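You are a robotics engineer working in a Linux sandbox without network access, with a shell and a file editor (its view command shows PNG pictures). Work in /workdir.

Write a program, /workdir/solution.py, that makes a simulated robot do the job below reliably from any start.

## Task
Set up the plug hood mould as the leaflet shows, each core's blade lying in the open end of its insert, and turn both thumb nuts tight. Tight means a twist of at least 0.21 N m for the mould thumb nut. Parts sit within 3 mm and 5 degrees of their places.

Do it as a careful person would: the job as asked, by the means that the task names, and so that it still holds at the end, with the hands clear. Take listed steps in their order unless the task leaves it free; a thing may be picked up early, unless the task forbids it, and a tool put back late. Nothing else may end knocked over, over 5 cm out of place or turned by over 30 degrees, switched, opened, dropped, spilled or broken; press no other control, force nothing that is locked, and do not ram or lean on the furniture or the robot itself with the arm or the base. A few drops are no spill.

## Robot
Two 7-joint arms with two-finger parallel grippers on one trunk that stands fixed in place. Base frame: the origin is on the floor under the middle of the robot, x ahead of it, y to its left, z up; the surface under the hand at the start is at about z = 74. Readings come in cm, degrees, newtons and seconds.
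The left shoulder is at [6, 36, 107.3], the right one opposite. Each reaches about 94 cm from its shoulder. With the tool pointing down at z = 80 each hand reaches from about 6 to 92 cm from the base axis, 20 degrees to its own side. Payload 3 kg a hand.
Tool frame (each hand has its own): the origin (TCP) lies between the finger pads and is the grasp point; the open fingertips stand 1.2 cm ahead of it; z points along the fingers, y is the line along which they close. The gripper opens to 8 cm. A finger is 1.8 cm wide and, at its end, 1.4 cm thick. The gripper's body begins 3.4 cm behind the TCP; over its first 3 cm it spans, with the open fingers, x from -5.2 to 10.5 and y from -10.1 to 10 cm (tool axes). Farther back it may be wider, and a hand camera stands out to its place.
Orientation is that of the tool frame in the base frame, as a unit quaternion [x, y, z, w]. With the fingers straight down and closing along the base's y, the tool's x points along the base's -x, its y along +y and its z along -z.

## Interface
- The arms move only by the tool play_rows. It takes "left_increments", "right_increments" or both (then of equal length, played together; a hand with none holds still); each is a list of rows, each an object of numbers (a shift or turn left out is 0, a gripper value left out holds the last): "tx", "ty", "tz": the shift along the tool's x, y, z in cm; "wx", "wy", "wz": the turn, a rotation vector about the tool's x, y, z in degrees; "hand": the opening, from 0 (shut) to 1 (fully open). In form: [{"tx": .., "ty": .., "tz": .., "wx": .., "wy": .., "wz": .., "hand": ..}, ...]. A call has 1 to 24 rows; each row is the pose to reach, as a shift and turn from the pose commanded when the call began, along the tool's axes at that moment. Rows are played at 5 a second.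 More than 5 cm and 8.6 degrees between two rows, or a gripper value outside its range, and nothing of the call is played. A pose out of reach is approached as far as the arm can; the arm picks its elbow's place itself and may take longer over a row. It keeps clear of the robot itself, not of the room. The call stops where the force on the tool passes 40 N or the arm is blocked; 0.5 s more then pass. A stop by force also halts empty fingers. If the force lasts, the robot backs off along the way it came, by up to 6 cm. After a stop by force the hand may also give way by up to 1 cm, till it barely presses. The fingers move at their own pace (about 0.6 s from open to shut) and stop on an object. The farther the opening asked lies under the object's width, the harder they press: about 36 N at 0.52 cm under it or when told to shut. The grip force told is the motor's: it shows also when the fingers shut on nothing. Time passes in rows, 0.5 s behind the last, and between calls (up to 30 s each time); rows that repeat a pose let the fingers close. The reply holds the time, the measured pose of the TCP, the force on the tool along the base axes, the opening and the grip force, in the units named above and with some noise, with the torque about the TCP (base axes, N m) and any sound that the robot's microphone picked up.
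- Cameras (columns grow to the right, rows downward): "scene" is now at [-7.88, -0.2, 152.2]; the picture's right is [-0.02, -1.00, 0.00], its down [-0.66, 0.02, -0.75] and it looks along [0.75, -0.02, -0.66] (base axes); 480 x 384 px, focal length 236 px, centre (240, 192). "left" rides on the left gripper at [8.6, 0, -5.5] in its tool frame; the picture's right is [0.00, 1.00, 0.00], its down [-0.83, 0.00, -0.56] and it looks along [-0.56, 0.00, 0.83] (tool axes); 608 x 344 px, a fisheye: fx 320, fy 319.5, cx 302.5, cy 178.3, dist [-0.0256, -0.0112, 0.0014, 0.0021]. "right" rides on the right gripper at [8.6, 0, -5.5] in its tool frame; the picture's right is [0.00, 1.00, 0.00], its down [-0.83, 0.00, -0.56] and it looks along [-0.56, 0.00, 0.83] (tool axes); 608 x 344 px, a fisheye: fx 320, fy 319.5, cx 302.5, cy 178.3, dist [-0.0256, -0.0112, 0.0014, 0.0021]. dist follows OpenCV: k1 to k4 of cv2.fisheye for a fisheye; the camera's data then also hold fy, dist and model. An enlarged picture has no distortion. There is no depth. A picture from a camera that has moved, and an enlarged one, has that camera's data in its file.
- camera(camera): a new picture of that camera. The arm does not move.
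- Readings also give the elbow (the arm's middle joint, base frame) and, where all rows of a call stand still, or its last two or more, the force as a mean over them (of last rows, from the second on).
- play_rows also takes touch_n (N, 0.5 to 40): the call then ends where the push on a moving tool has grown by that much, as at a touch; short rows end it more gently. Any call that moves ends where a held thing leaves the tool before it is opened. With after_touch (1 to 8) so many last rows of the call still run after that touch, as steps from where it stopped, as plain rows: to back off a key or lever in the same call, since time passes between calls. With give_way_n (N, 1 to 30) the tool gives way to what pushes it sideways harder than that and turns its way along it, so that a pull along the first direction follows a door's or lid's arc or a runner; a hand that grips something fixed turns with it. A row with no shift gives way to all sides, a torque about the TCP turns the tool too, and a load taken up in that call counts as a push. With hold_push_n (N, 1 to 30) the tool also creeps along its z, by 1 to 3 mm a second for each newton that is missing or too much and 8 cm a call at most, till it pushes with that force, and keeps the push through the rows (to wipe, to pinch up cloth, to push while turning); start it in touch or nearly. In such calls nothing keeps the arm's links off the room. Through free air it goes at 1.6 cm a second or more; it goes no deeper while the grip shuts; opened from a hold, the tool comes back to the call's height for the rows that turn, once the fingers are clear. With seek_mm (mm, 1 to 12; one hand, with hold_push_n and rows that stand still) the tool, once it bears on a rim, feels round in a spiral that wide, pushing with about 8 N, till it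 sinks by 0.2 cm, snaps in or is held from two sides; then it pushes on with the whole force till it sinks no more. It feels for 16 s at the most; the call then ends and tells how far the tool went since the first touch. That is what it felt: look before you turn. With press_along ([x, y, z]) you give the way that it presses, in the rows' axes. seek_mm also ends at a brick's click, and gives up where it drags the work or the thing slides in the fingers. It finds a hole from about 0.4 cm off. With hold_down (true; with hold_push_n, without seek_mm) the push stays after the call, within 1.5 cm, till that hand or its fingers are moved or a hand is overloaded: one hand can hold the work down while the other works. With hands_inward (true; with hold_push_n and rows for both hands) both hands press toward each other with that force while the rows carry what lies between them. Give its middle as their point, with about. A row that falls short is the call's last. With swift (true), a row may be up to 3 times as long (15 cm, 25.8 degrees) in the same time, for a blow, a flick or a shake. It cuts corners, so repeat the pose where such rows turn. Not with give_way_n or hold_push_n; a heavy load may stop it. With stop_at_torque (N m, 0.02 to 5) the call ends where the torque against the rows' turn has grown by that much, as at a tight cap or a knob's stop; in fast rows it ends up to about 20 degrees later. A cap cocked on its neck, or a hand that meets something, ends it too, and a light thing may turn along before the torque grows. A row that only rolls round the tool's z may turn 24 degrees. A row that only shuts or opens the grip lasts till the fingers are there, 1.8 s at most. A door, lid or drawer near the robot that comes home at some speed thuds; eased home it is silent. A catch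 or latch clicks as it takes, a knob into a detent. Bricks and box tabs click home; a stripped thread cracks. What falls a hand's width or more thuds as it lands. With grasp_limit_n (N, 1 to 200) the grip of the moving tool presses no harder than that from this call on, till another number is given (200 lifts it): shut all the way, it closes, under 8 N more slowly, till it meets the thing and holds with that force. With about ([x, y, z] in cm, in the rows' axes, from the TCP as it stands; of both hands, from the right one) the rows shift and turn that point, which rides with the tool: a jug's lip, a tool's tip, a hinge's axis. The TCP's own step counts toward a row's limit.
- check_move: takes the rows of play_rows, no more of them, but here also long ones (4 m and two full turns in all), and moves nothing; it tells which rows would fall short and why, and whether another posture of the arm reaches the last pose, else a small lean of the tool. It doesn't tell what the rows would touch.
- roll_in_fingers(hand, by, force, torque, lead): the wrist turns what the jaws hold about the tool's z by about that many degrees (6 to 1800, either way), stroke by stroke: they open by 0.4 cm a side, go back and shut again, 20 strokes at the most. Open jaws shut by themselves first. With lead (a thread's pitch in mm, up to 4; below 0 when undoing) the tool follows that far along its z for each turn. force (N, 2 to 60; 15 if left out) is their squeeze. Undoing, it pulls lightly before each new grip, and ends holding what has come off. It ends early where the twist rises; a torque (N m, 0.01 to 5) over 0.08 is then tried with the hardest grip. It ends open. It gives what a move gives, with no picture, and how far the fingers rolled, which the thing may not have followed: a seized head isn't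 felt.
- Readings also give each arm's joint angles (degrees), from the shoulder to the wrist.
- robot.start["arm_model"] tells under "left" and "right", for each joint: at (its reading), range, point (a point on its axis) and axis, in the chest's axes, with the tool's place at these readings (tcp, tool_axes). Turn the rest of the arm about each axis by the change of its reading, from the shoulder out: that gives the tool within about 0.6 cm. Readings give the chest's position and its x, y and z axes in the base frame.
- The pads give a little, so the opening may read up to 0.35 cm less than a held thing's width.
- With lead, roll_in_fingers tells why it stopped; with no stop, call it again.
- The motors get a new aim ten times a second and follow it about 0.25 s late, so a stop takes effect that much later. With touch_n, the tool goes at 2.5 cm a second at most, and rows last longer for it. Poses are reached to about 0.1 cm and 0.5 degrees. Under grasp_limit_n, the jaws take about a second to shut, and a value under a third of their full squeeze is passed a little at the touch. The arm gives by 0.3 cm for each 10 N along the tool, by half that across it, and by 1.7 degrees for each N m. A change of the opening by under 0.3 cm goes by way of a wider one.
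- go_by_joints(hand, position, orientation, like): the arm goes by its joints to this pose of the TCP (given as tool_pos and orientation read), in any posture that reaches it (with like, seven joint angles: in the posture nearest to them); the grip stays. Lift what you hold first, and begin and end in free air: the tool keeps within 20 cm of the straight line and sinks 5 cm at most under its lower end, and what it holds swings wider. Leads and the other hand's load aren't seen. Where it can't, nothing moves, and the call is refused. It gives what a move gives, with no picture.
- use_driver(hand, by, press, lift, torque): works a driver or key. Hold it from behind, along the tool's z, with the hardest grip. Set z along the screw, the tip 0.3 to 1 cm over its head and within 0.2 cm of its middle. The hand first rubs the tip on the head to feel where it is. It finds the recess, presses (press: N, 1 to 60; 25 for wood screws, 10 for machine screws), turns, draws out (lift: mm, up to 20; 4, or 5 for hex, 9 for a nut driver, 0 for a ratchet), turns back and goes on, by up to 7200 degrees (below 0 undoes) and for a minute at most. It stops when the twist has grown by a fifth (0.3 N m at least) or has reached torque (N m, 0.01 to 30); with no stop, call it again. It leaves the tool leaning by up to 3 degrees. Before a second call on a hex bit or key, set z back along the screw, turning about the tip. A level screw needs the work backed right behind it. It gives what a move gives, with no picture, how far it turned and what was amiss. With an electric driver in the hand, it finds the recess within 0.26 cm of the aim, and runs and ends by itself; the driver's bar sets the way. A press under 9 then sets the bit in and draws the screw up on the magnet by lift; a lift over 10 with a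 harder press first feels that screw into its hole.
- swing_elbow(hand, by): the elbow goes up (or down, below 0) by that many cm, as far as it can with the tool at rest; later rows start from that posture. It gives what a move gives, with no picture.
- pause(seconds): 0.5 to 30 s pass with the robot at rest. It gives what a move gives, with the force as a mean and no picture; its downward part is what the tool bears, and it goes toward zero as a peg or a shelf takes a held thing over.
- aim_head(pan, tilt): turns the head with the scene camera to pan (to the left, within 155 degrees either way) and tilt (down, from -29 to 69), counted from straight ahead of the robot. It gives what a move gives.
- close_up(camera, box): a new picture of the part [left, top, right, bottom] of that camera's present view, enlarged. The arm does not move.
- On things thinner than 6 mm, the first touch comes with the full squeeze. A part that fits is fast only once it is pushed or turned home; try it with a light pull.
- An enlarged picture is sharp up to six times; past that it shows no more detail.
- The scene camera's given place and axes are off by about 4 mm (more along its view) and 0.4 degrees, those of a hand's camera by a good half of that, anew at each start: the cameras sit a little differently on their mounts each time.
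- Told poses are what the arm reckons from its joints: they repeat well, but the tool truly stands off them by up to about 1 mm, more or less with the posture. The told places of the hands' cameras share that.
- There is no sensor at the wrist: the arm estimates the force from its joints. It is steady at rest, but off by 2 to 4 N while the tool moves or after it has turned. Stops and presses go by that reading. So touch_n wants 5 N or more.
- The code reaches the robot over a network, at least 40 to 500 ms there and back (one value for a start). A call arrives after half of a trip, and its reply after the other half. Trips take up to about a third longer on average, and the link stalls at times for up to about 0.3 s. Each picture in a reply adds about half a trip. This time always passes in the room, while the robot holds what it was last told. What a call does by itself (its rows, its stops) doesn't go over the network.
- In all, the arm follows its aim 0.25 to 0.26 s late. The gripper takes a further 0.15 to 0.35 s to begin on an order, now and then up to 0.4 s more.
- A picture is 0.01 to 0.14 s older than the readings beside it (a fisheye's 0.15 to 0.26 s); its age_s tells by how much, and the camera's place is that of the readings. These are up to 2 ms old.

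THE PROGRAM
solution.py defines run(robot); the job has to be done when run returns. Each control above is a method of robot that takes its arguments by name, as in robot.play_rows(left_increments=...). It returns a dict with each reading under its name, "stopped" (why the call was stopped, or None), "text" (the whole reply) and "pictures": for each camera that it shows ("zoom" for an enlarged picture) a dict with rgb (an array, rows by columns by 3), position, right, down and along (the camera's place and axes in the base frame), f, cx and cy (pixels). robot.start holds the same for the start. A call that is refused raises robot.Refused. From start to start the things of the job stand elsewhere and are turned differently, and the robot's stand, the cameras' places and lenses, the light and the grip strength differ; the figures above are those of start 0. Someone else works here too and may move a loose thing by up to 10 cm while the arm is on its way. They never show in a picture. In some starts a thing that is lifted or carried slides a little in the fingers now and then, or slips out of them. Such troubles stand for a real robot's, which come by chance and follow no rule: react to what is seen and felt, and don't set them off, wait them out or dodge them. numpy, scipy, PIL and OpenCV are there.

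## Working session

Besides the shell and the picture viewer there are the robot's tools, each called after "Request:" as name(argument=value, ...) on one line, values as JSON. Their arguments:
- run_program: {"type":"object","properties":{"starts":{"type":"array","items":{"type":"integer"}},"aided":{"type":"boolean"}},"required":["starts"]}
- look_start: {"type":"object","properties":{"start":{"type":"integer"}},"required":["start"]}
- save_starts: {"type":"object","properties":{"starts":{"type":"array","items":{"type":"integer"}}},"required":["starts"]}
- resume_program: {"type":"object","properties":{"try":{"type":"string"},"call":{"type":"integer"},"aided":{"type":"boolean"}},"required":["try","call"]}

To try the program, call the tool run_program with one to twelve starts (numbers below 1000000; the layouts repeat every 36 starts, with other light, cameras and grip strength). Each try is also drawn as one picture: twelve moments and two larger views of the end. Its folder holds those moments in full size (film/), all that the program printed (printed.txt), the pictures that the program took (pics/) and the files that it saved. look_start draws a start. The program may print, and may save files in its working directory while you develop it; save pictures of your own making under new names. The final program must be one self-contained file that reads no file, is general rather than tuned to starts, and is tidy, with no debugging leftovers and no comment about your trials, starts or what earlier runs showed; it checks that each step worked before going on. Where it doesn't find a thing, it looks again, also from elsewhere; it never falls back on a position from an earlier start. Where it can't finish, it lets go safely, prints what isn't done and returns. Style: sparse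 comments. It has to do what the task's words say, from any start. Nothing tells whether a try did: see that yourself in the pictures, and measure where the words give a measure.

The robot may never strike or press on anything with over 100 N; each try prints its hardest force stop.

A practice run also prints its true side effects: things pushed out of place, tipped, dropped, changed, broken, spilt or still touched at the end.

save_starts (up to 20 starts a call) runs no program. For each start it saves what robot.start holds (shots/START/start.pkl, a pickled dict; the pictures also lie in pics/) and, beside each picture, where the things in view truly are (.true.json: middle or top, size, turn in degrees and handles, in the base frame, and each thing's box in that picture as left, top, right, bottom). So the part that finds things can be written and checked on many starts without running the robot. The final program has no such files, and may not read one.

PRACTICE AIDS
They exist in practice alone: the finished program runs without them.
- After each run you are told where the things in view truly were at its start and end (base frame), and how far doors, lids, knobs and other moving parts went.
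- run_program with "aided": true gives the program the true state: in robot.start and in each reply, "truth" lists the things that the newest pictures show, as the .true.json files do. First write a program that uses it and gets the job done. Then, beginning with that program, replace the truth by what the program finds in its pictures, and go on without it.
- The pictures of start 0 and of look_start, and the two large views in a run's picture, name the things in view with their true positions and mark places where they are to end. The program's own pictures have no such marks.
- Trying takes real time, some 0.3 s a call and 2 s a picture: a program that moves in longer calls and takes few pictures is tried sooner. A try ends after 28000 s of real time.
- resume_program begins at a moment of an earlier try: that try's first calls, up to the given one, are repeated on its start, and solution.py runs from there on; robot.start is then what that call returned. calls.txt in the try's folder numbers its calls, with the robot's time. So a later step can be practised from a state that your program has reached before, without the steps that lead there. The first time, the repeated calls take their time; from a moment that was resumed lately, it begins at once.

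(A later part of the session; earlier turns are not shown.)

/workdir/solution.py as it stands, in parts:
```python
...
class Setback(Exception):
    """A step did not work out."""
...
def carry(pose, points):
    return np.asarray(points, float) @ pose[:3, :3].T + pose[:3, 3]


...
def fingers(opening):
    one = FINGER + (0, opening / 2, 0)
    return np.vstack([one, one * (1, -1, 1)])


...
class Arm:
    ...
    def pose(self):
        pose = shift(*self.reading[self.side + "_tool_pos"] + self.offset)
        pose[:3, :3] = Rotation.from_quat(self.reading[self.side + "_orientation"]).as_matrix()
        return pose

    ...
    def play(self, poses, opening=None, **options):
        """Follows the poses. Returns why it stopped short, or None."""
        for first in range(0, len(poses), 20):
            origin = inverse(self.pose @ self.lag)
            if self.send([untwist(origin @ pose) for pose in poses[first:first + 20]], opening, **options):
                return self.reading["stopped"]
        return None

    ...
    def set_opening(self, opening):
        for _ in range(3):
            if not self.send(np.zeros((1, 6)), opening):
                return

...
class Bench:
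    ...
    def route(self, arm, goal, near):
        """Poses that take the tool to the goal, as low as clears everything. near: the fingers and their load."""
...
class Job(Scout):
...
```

Request:
resume_program(try="027_start233", call=186, aided=true)

```text
start 233: the program ran to its end; ended at 584 s after 76 calls; force stops 0; side effects: none; picture: runs/030_start233/film.png
truly, at the start (base frame, cm): brass cavity insert middle [58.8, 18.5, 75.0], turned -82.0 degrees; wide core pin middle [65.6, -21.2, 75.6], turned -19.0 degrees; copper cavity insert middle [66.0, 22.4, 75.0], turned -89.0 degrees; slim core pin middle [49.8, -8.1, 75.6], turned -42.0 degrees; copper cavity insert middle [46.6, 13.3, 75.0], turned -75.0 degrees; slim core pin middle [51.3, 0.1, 75.6], turned -56.0 degrees; brass cavity insert middle [65.2, 15.6, 75.0], turned -66.0 degrees; wide core pin middle [81.8, -13.1, 75.6], turned 177.0 degrees; guide pin middle [44.0, 4.6, 76.1], turned 69.0 degrees; guide pin middle [80.4, -0.5, 76.1], turned -136.0 degrees; mould top plate middle [74.9, 1.1, 74.8], turned 94.0 degrees; sprue bush middle [71.0, -25.3, 75.2], turned 12.0 degrees; mould thumb nut middle [82.4, 7.9, 74.8], turned -76.0 degrees; mould thumb nut middle [72.2, -15.0, 74.8], turned -1.0 degrees; mould bolster middle [63.0, -1.0, 77.6], turned -90.0 degrees; nylon spacer middle [60.0, -33.9, 78.3], turned -90.0 degrees
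truly, at the end (base frame, cm): brass cavity insert middle [64.3, -6.4, 76.4], turned -90.0 degrees; wide core pin middle [62.2, -6.4, 77.0], turned -90.0 degrees; copper cavity insert middle [64.3, -2.8, 76.4], turned -90.0 degrees; slim core pin middle [62.2, -2.8, 77.0], turned -90.0 degrees; copper cavity insert middle [64.3, 0.8, 76.4], turned -90.0 degrees; slim core pin middle [62.2, 0.8, 77.0], turned -90.0 degrees; brass cavity insert middle [64.3, 4.4, 76.4], turned -90.0 degrees; wide core pin middle [62.2, 4.5, 77.0], turned -90.0 degrees; guide pin middle [64.3, -9.1, 77.5], turned -7.0 degrees; guide pin middle [64.3, 7.2, 77.5], turned -61.0 degrees; mould top plate middle [64.3, -1.0, 78.2], turned -90.0 degrees; sprue bush middle [71.0, -25.3, 75.2], turned 12.0 degrees; mould thumb nut middle [82.4, 7.9, 74.8], turned -76.0 degrees; mould thumb nut middle [72.2, -15.0, 74.8], turned -1.0 degrees; nylon spacer middle [60.0, -39.5, 78.3], turned -90.0 degrees; nylon spacer middle [60.0, -33.9, 78.3], turned -90.0 degrees
#196 top plate: TEST DROP at [5.4, 0.5, 7]
#262 The mould is set up and both thumb nuts are tight.
#262 END calls 262 cpu 49 real 221
```

```bash
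cd /workdir; grep -E "^#[0-9]+ (plan|inspect|search|load|set_down|!!)|stopped" runs/030_start233/trace.txt | cut -c1-250
```

```text
#186 plan top plate[74.89  1.12 74.8 ] h4 t0 s0.83 e0.0 top plate@0.0 -> Move(right c1.63 w4.4 hc0.1 open6.6/5.6 pick y94 l0 end y90 l0 SEAT sl0 at[0.  0.  1.3]) (0.3s) 
#188 inspect right top plate[74.89  1.12 74.8 ] h4 t0 s0.83 e0.0 {-0.01 0.02 0.00 h0 T0} -> top plate[74.95  1.13 74.88] h4 t0 s0.88 e40.3 {0.05 0.03 0.08 h0 T0} (1.2s) 
#188 plan top plate[74.95  1.13 74.88] h4 t0 s0.88 e40.3 {0.05 0.03 0.08 h0 T0} top plate@0.0 -> Move(right c1.57 w4.4 hc0.1 open6.6/5.6 pick y94 l0 end y90 l0 SEAT sl0 at[0.  0.  1.3]) (0.3s) 
#206 plan top plate[72.71 -0.52 74.8 ] h0 t0 s0.69 e43.7 {WRONG -0.49 0.08 -0.00 h0 T180} top plate@0.0 -> Move(right c1.96 w4.4 hc0.1 open5.8/5.6 pick y90 l0 end y90 l0 SEAT sl0 at[0.  0.  1.3]) (0.3s) 
#209 inspect right top plate[72.71 -0.52 74.8 ] h0 t0 s0.69 e43.7 {WRONG -0.49 0.08 -0.00 h0 T180} -> top plate[73.22 -0.64 74.82] h-180 t180 s0.65 e49.9 {0.02 -0.04 0.02 h0 T180} (1.0s) 
#209 plan top plate[73.22 -0.64 74.82] h-180 t180 s0.65 e49.9 {0.02 -0.04 0.02 h0 T180} top plate@0.0 -> Move(left c7.99 w4.4 hc0.6 open6.6/5.6 pick y-90 l23 end y-90 l68 SHIFT sl0 at[-0.  -0.2  0.2]) (1.7s) 
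#214 inspect left top plate[73.22 -0.64 74.82] h-180 t180 s0.65 e49.9 {0.02 -0.04 0.02 h0 T180} -> top plate[73.15 -0.5  74.82] h-180 t180 s0.71 e52.9 {-0.05 0.10 0.02 h0 T180} (0.9s) 
#214 plan top plate[73.15 -0.5  74.82] h-180 t180 s0.71 e52.9 {-0.05 0.10 0.02 h0 T180} top plate@0.0 -> Move(left c7.44 w4.4 hc0.6 open5.8/5.6 pick y-90 l22 end y-90 l68 SHIFT sl0 at[-0.  -0.2  0.2]) (1.7s) 
#222 load [ 0.18  0.02 -0.19 -0.08  0.13  0.09] 0.722 slid [ 0.19  0.03 -0.2   0.01  0.05  0.03] 0.727 top plate[45.07 -1.08 88.27] h180 t90 s0.72 e0.0 {-0.03 0.02 0.37 h0 T90} v222_005_load.jpg
   .224 play l n9 {'touch_n': 7} t500 [45.08, -1.84, 86.54] F [-0.3, 0.2, -4.2] w 4.39 33.0 q [56, 52, 0, 79, -33, 110, -26] stopped in row 8 (left hand): the force on the tool changed by as much as was asked; the commanded pose now lies on the row's
   .225 play l n5 {'touch_n': 7} t502 [45.07, -1.85, 86.52] F [0.7, 0.1, -3.7] w 4.39 32.8 q [56, 52, 0, 79, -33, 110, -26] stopped in row 4 (left hand): the force on the tool changed by as much as was asked; the commanded pose now lies on the row's 
#227 set_down left [ 45.03  -1.86  86.5    0.   127.29 127.29] 5.600 -> None (0.2s) 
#227 plan top plate[45.03 -1.06 86.5 ] h180 t90 s0.00 e0.0 {-0.07 -0.06 -0.00 h0 T90} top plate@0.0 -> Move(left c6.49 w4.4 hc0.1 open6.6/5.6 pick y-90 l52 end y-90 l38 SHIFT sl0 at[0.  0.  1.5]) (1.1s) 
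#230 inspect left top plate[45.03 -1.06 86.5 ] h180 t90 s0.00 e0.0 {-0.07 -0.06 -0.00 h0 T90} -> top plate[45.03 -1.02 86.52] h180 t90 s0.79 e36.0 {-0.07 -0.02 0.02 h0 T90} (0.8s) 
#230 plan top plate[45.03 -1.02 86.52] h180 t90 s0.79 e36.0 {-0.07 -0.02 0.02 h0 T90} top plate@0.0 -> Move(left c6.19 w4.4 hc0.1 open6.6/5.6 pick y-90 l53 end y-90 l38 SHIFT sl0 at[0.  0.  1.5]) (1.2s) 
#238 load [-0.12  0.03  0.02 -0.05 -0.93  0.1 ] 0.928 slid [-0.11  0.03  0.02  0.01 -1.    0.14] 0.929 top plate[45.09 -1.11 76.25] h180 t1 s0.93 e0.0 {-0.01 -0.01 0.05 h-0 T0} v238_007_load.jpg
#242 set_down left [ 45.03  -1.06  74.     0.     0.   180.01] 5.600 -> None (0.1s) 
#242 plan top plate[45.03 -1.06 74.8 ] h180 t0 s0.00 e0.0 {0.03 -0.06 -0.00 h0 T0} top plate@0.0 -> Move(left c1.22 w4.4 hc0.1 open6.6/5.6 pick y-90 l0 end y-90 l0 SEAT sl0 at[0.  0.  1.3]) (0.2s) 
#244 inspect left top plate[45.03 -1.06 74.8 ] h180 t0 s0.00 e0.0 {0.03 -0.06 -0.00 h0 T0} -> top plate[44.98 -1.01 74.83] h0 t0 s0.86 e38.9 {-0.02 -0.01 0.03 h0 T0} (0.7s) 
#244 plan top plate[44.98 -1.01 74.83] h0 t0 s0.86 e38.9 {-0.02 -0.01 0.03 h0 T0} top plate@0.0 -> Move(left c1.14 w4.4 hc0.1 open6.6/5.6 pick y-90 l0 end y-90 l0 SEAT sl0 at[0.  0.  1.3]) (0.2s) 
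#252 load [-0.02  0.06  0.02  0.17  0.01 -0.16] 0.815 slid [-0.02  0.06  0.02  0.36  0.01 -0.16] 0.813 top plate[64.41 -0.97 82.67] h0 t0 s0.82 e0.0 {0.01 0.03 0.07 h0 T0} v252_009_load.jpg
   .255 play l n13 {'touch_n': 7} t569 [64.31, -1.01, 79.04] F [-0.3, 0.2, -1.7] w 4.39 32.7 q [43, 47, -12, 92, 12, 42, -65] stopped in row 13 (left hand): the force on the tool changed by as much as was asked; the commanded pose now lies on the row
```

```bash
cd /workdir; cat runs/0[12]*/printed.txt | grep "held thing" | grep -o "row [0-9]*" | awk '{print $2}' | sort -n | uniq -c | awk '{printf "%s:%s ",$2,$1}'; echo; export OMP_NUM_THREADS=1; (timeout 280 python3 tmp/mc2.py 2 "guide pin,thumb nut,sprue bush" > tmp/o0.txt 2>&1 & timeout 280 python3 tmp/mc2.py 3 "guide pin,thumb nut,sprue bush" > tmp/o1.txt 2>&1; wait); cat tmp/o0.txt tmp/o1.txt | grep -E "push|None|Counter|Error" | cut -c1-200;  (timeout 280 python3 tmp/plan_all.py "range(0,36,2)" > tmp/o0.txt 2>&1 & timeout 280 python3 tmp/plan_all.py "range(1,36,2)" > tmp/o1.txt 2>&1; wait); cat tmp/o0.txt tmp/o1.txt | cut -c1-160 | tail -50
```

```text
1:7 2:2 4:7 5:13 6:1 7:13 8:9 9:9 10:5 11:5 12:1 13:2 14:2 15:4 16:1 17:1 19:1 20:2 
Counter({True: 20})
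225 guide pin ('y', 90) [ 5.46 10.23  0.6 ] 95 gap 0.2 push12/90 shift10/0 seat1/0 6s
Counter({True: 20})
3 brass insert[71.  19.1 75. ] h173 t0 Move(left c2.58 w4.0 hc0.7 open6.2/5.2 pick y83 l7 end y-90 l7 SEAT sl0 at[0.  0.  2.2]) [0. 4.] 
3 top plate[81.1  0.3 74.8] h-4 t0 Move(left c7.03 w4.4 hc1.2 open6.6/5.6 pick y-94 l8 end y-94 l8 DRAG sl0 at[ 0.  11.   1.3]) [0. 1.] 
3 thumb nut[88.9  11.1  74.78] h-16 t0 Move(left c5.91 w3.0 hc0.1 open5.2/4.2 pick y165 l30 end y-120 l30 SHIFT sl0 at[0.  0.  1.5]) [0. 0. 4.] 
3 time 32
5 brass insert[60.8  7.  75. ] h5 t0 Move(right c3.66 w2.4 hc0.2 open4.6/3.6 pick y-175 l7 end y180 l7 SHIFT sl0 at[0.  0.  1.6]) [0. 1.] 
5 thumb nut[84.3  -3.5  74.78] h89 t0 Move(right c4.69 w3.0 hc0.0 open5.2/4.2 pick y-165 l22 end y120 l22 SHIFT sl0 at[0.  0.  1.5]) [0. 3.] 
5 time 14
7 slim core[ 67.9 -32.   75.6] h130 t0 Move(right c3.65 w1.6 hc0.3 open3.0/2.0 pick y-50 l15 end y180 l15 SEAT sl0 at[0.  0.  3.4]) [0. 4.] 
7 slim core[ 86.6 -31.2  75.6] h155 t0 Move(right c5.83 w0.7 hc2.0 open2.9/1.9 pick y155 l0 end y150 l0 SHIFT sl0 at[4.1 0.  2. ]) [0. 0.] 
7 thumb nut[80.8  -3.5  74.78] h-94 t0 Move(right c3.66 w3.0 hc0.0 open5.2/4.2 pick y-165 l7 end y-165 l7 SHIFT sl0 at[0.  0.  1.4]) [0. 3.] 
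7 time 21
9 copper insert[52.4  9.8 75. ] h-177 t0 Move(left c2.72 w4.0 hc0.7 open6.2/5.2 pick y93 l7 end y-90 l7 SEAT sl0 at[0.  0.  2.2]) [0. 0.] 
9 time 12
11 thumb nut[83.4  -9.1  74.78] h147 t0 Move(right c3.42 w3.0 hc0.0 open5.2/4.2 pick y15 l15 end y15 l15 SHIFT sl0 at[0.  0.  1.4]) [0. 2.] 
11 thumb nut[83.2   5.3  74.78] h136 t0 Move(left c4.08 w3.0 hc0.0 open5.2/4.2 pick y-0 l15 end y0 l15 SHIFT sl0 at[0.  0.  1.4]) [0. 0. 3.] 
11 time 12
13 wide core[ 88.3 -37.   75.6] h149 t0 Move(right c7.19 w2.2 hc2.9 open4.4/4.4 pick y173 l7 end y173 l7 DRAG sl0 at[3. 0. 2.]) [0. 5.] 
13 thumb nut[83.6  21.5  74.78] h141 t0 Move(left c3.31 w3.0 hc0.0 open5.2/4.2 pick y-0 l0 end y0 l0 SHIFT sl0 at[0.  0.  1.4]) [0. 0. 0.] 
13 thumb nut[80.9   0.4  74.78] h-58 t0 Move(right c3.88 w3.0 hc0.0 open5.2/4.2 pick y30 l15 end y0 l15 SHIFT sl0 at[0.  0.  1.4]) [0. 4.] 
13 time 20
15 brass insert[69.  18.1 75. ] h-8 t0 Move(left c3.31 w2.4 hc0.2 open4.6/3.6 pick y-8 l0 end y-15 l0 SHIFT sl0 at[0.  0.  1.6]) [0. 0. 0.] 
15 thumb nut[81.9  -1.   74.78] h41 t0 Move(right c4.13 w3.0 hc0.0 open5.2/4.2 pick y-165 l15 end y-165 l15 SHIFT sl0 at[0.  0.  1.4]) [0. 3.] 
15 time 14
17 thumb nut[82.4   7.9  74.78] h14 t0 Move(left c3.70 w3.0 hc0.0 open5.2/4.2 pick y0 l8 end y0 l8 SHIFT sl0 at[0.  0.  1.4]) [0. 0. 2.] 
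17 time 10
19 thumb nut[83.3   0.7  74.78] h16 t0 Move(right c4.79 w3.0 hc0.0 open5.2/4.2 pick y-165 l22 end y120 l22 SHIFT sl0 at[0.  0.  1.5]) [0. 4.] 
19 time 11
21 thumb nut[82.9  -6.2  74.78] h100 t0 Move(right c3.85 w3.0 hc0.0 open5.2/4.2 pick y-165 l15 end y-165 l15 SHIFT sl0 at[0.  0.  1.4]) [0. 3.] 
21 time 11
23 wide core[ 68.7 -28.8  75.6] h173 t0 Move(right c4.09 w5.2 hc0.7 open7.4/6.4 pick y83 l7 end y75 l7 SHIFT sl0 at[1.8 0.  2. ]) [0. 0. 0.] 
23 slim core[ 86.7 -26.5  75.6] h-133 t0 Move(right c6.20 w1.6 hc1.6 open3.8/2.8 pick y47 l12 end y45 l9 SHIFT sl10 at[0.  0.  2.6]) [0. 2.] 
23 thumb nut[81.2   0.   74.78] h93 t0 Move(right c4.00 w3.0 hc0.0 open5.2/4.2 pick y-165 l15 end y-165 l15 SHIFT sl0 at[0.  0.  1.4]) [0. 3.] 
23 time 25
25 guide pin[66.8 19.5 74.6] h-158 t90 Move(left c10.84 w1.2 hc1.9 open3.4/2.4 pick y22 l22 end y-15 l60 SHIFT sl0 at[0.7 0.  2.7]) [0. 2.] 
25 thumb nut[83.1   5.2  74.78] h-86 t0 Move(left c4.08 w3.0 hc0.0 open5.2/4.2 pick y0 l15 end y0 l15 SHIFT sl0 at[0.  0.  1.4]) [0. 0. 3.] 
25 thumb nut[ 86.7  -27.1   74.78] h122 t0 Move(right c6.24 w8.0 hc0.0 open8.0/8.0 pick y3 l15 end y3 l15 PUSH sl0 at[ 1.59 -1.36  1.37]) [0. 0. 0.] 
25 thumb nut[ 84.89 -20.34  74.78] h122 t0 Move(right c3.12 w3.0 hc0.0 open5.2/4.2 pick y0 l8 end y0 l8 SHIFT sl0 at[0.  0.  1.4]) [0. 4.] 
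25 time 18
27 brass insert[69.  28.2 75. ] h-7 t0 Move(left c2.65 w4.0 hc0.6 open4.8/5.2 pick y-97 l0 end y-90 l0 SEAT sl0 at[0.  0.  2.1]) [0. 4.] 
27 time 9
29 guide pin[77.9 23.2 74.6] h-73 t90 Move(left c7.04 w1.2 hc2.2 open3.4/2.4 pick y107 l23 end y77 l23 SHIFT sl0 at[0.7 0.  2.8]) [0. 0.] 
29 guide pin[50.   3.  74.6] h14 t90 Move(right c9.93 w1.2 hc2.0 open3.4/2.4 pick y77 l30 end y90 l60 SHIFT sl0 at[0.8 0.  2.8]) [0. 0. 1.] 
29 top plate[79.5 -1.8 74.8] h0 t0 Move(right c4.17 w4.4 hc0.1 open6.6/5.6 pick y90 l15 end y90 l15 SHIFT sl0 at[0.  0.1 1.4]) [0. 3.] 
29 sprue bush[86.3   3.8  75.22] h47 t0 Move(left c4.68 w2.8 hc0.5 open5.0/4.0 pick y-30 l30 end y-30 l30 SEAT sl0 at[0.  0.  2.5]) [0. 0. 1.] 
29 thumb nut[90.3  25.8  74.78] h-124 t0 Move(left c4.77 w3.0 hc0.0 open5.2/4.2 pick y-0 l23 end y150 l23 SHIFT sl0 at[0.  0.  1.5]) [0. 0. 2.] 
29 time 13
31 thumb nut[81.7   5.7  74.78] h-2 t0 Move(left c3.75 w3.0 hc0.0 open5.2/4.2 pick y-0 l8 end y0 l8 SHIFT sl0 at[0.  0.  1.4]) [0. 0. 3.] 
31 time 11
33 guide pin[88.3 -9.4 76.1] h-121 t0 Move(right c3.94 w1.2 hc0.0 open3.4/2.4 pick y-165 l30 end y-90 l30 SEAT sl0 at[0.  0.  2.8]) [0. 0. 0.] 
33 time 8
```

```bash
cd /workdir; grep -c time tmp/o0.txt tmp/o1.txt; grep -hE "None|Error" tmp/o0.txt tmp/o1.txt | cut -c1-150; cat > tmp/hook_stress.py <<'E'

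MOST_SETBACKS = 10
_travel, _R = Job.travel, {}
def _travel_drop(self, arm, goal, opening=None):
    rng = _R.setdefault("rng", np.random.default_rng(int(abs(self.robot.start["pictures"]["scene"]["position"][2]) * 1e4)))
    if self.load and len(self.setbacks) < 2 and _R.setdefault("n", 0) < 9 and rng.random() < (0.42, 0.15)[len(self.setbacks)]:
        _R["n"] += 1
        near = np.vstack([fingers(arm.opening)[::3], carry(self.load.pose, self.load.shape.corners)])
        self.active, self.bound_for = arm, goal
        path = self.route(arm, goal, near)
        k = int(rng.choice([2, 4, 5, 6, 7, 8, 9, 10, 11, 13, 15, 18, 22]))
        stopped = arm.play(path[:k])
        if not stopped:
            arm.set_opening(arm.opening + 1.0)
        self.load, self.lost_at = None, arm.pose[:3, 3]
        raise Setback("TEST")
    return _travel(self, arm, goal, opening)
Job.travel = _travel_drop
_p2 = print
def print(*a):
    (_out if "TEST" in str(a[0]) else _p2)(*a)
E
tools/build.sh dev; cat tmp/hook_stress.py >> solution.py; rm -rf tmp/src_v9; cp -r src tmp/src_v9
```

```text
tmp/o0.txt:18
tmp/o1.txt:17
2071 lines
```

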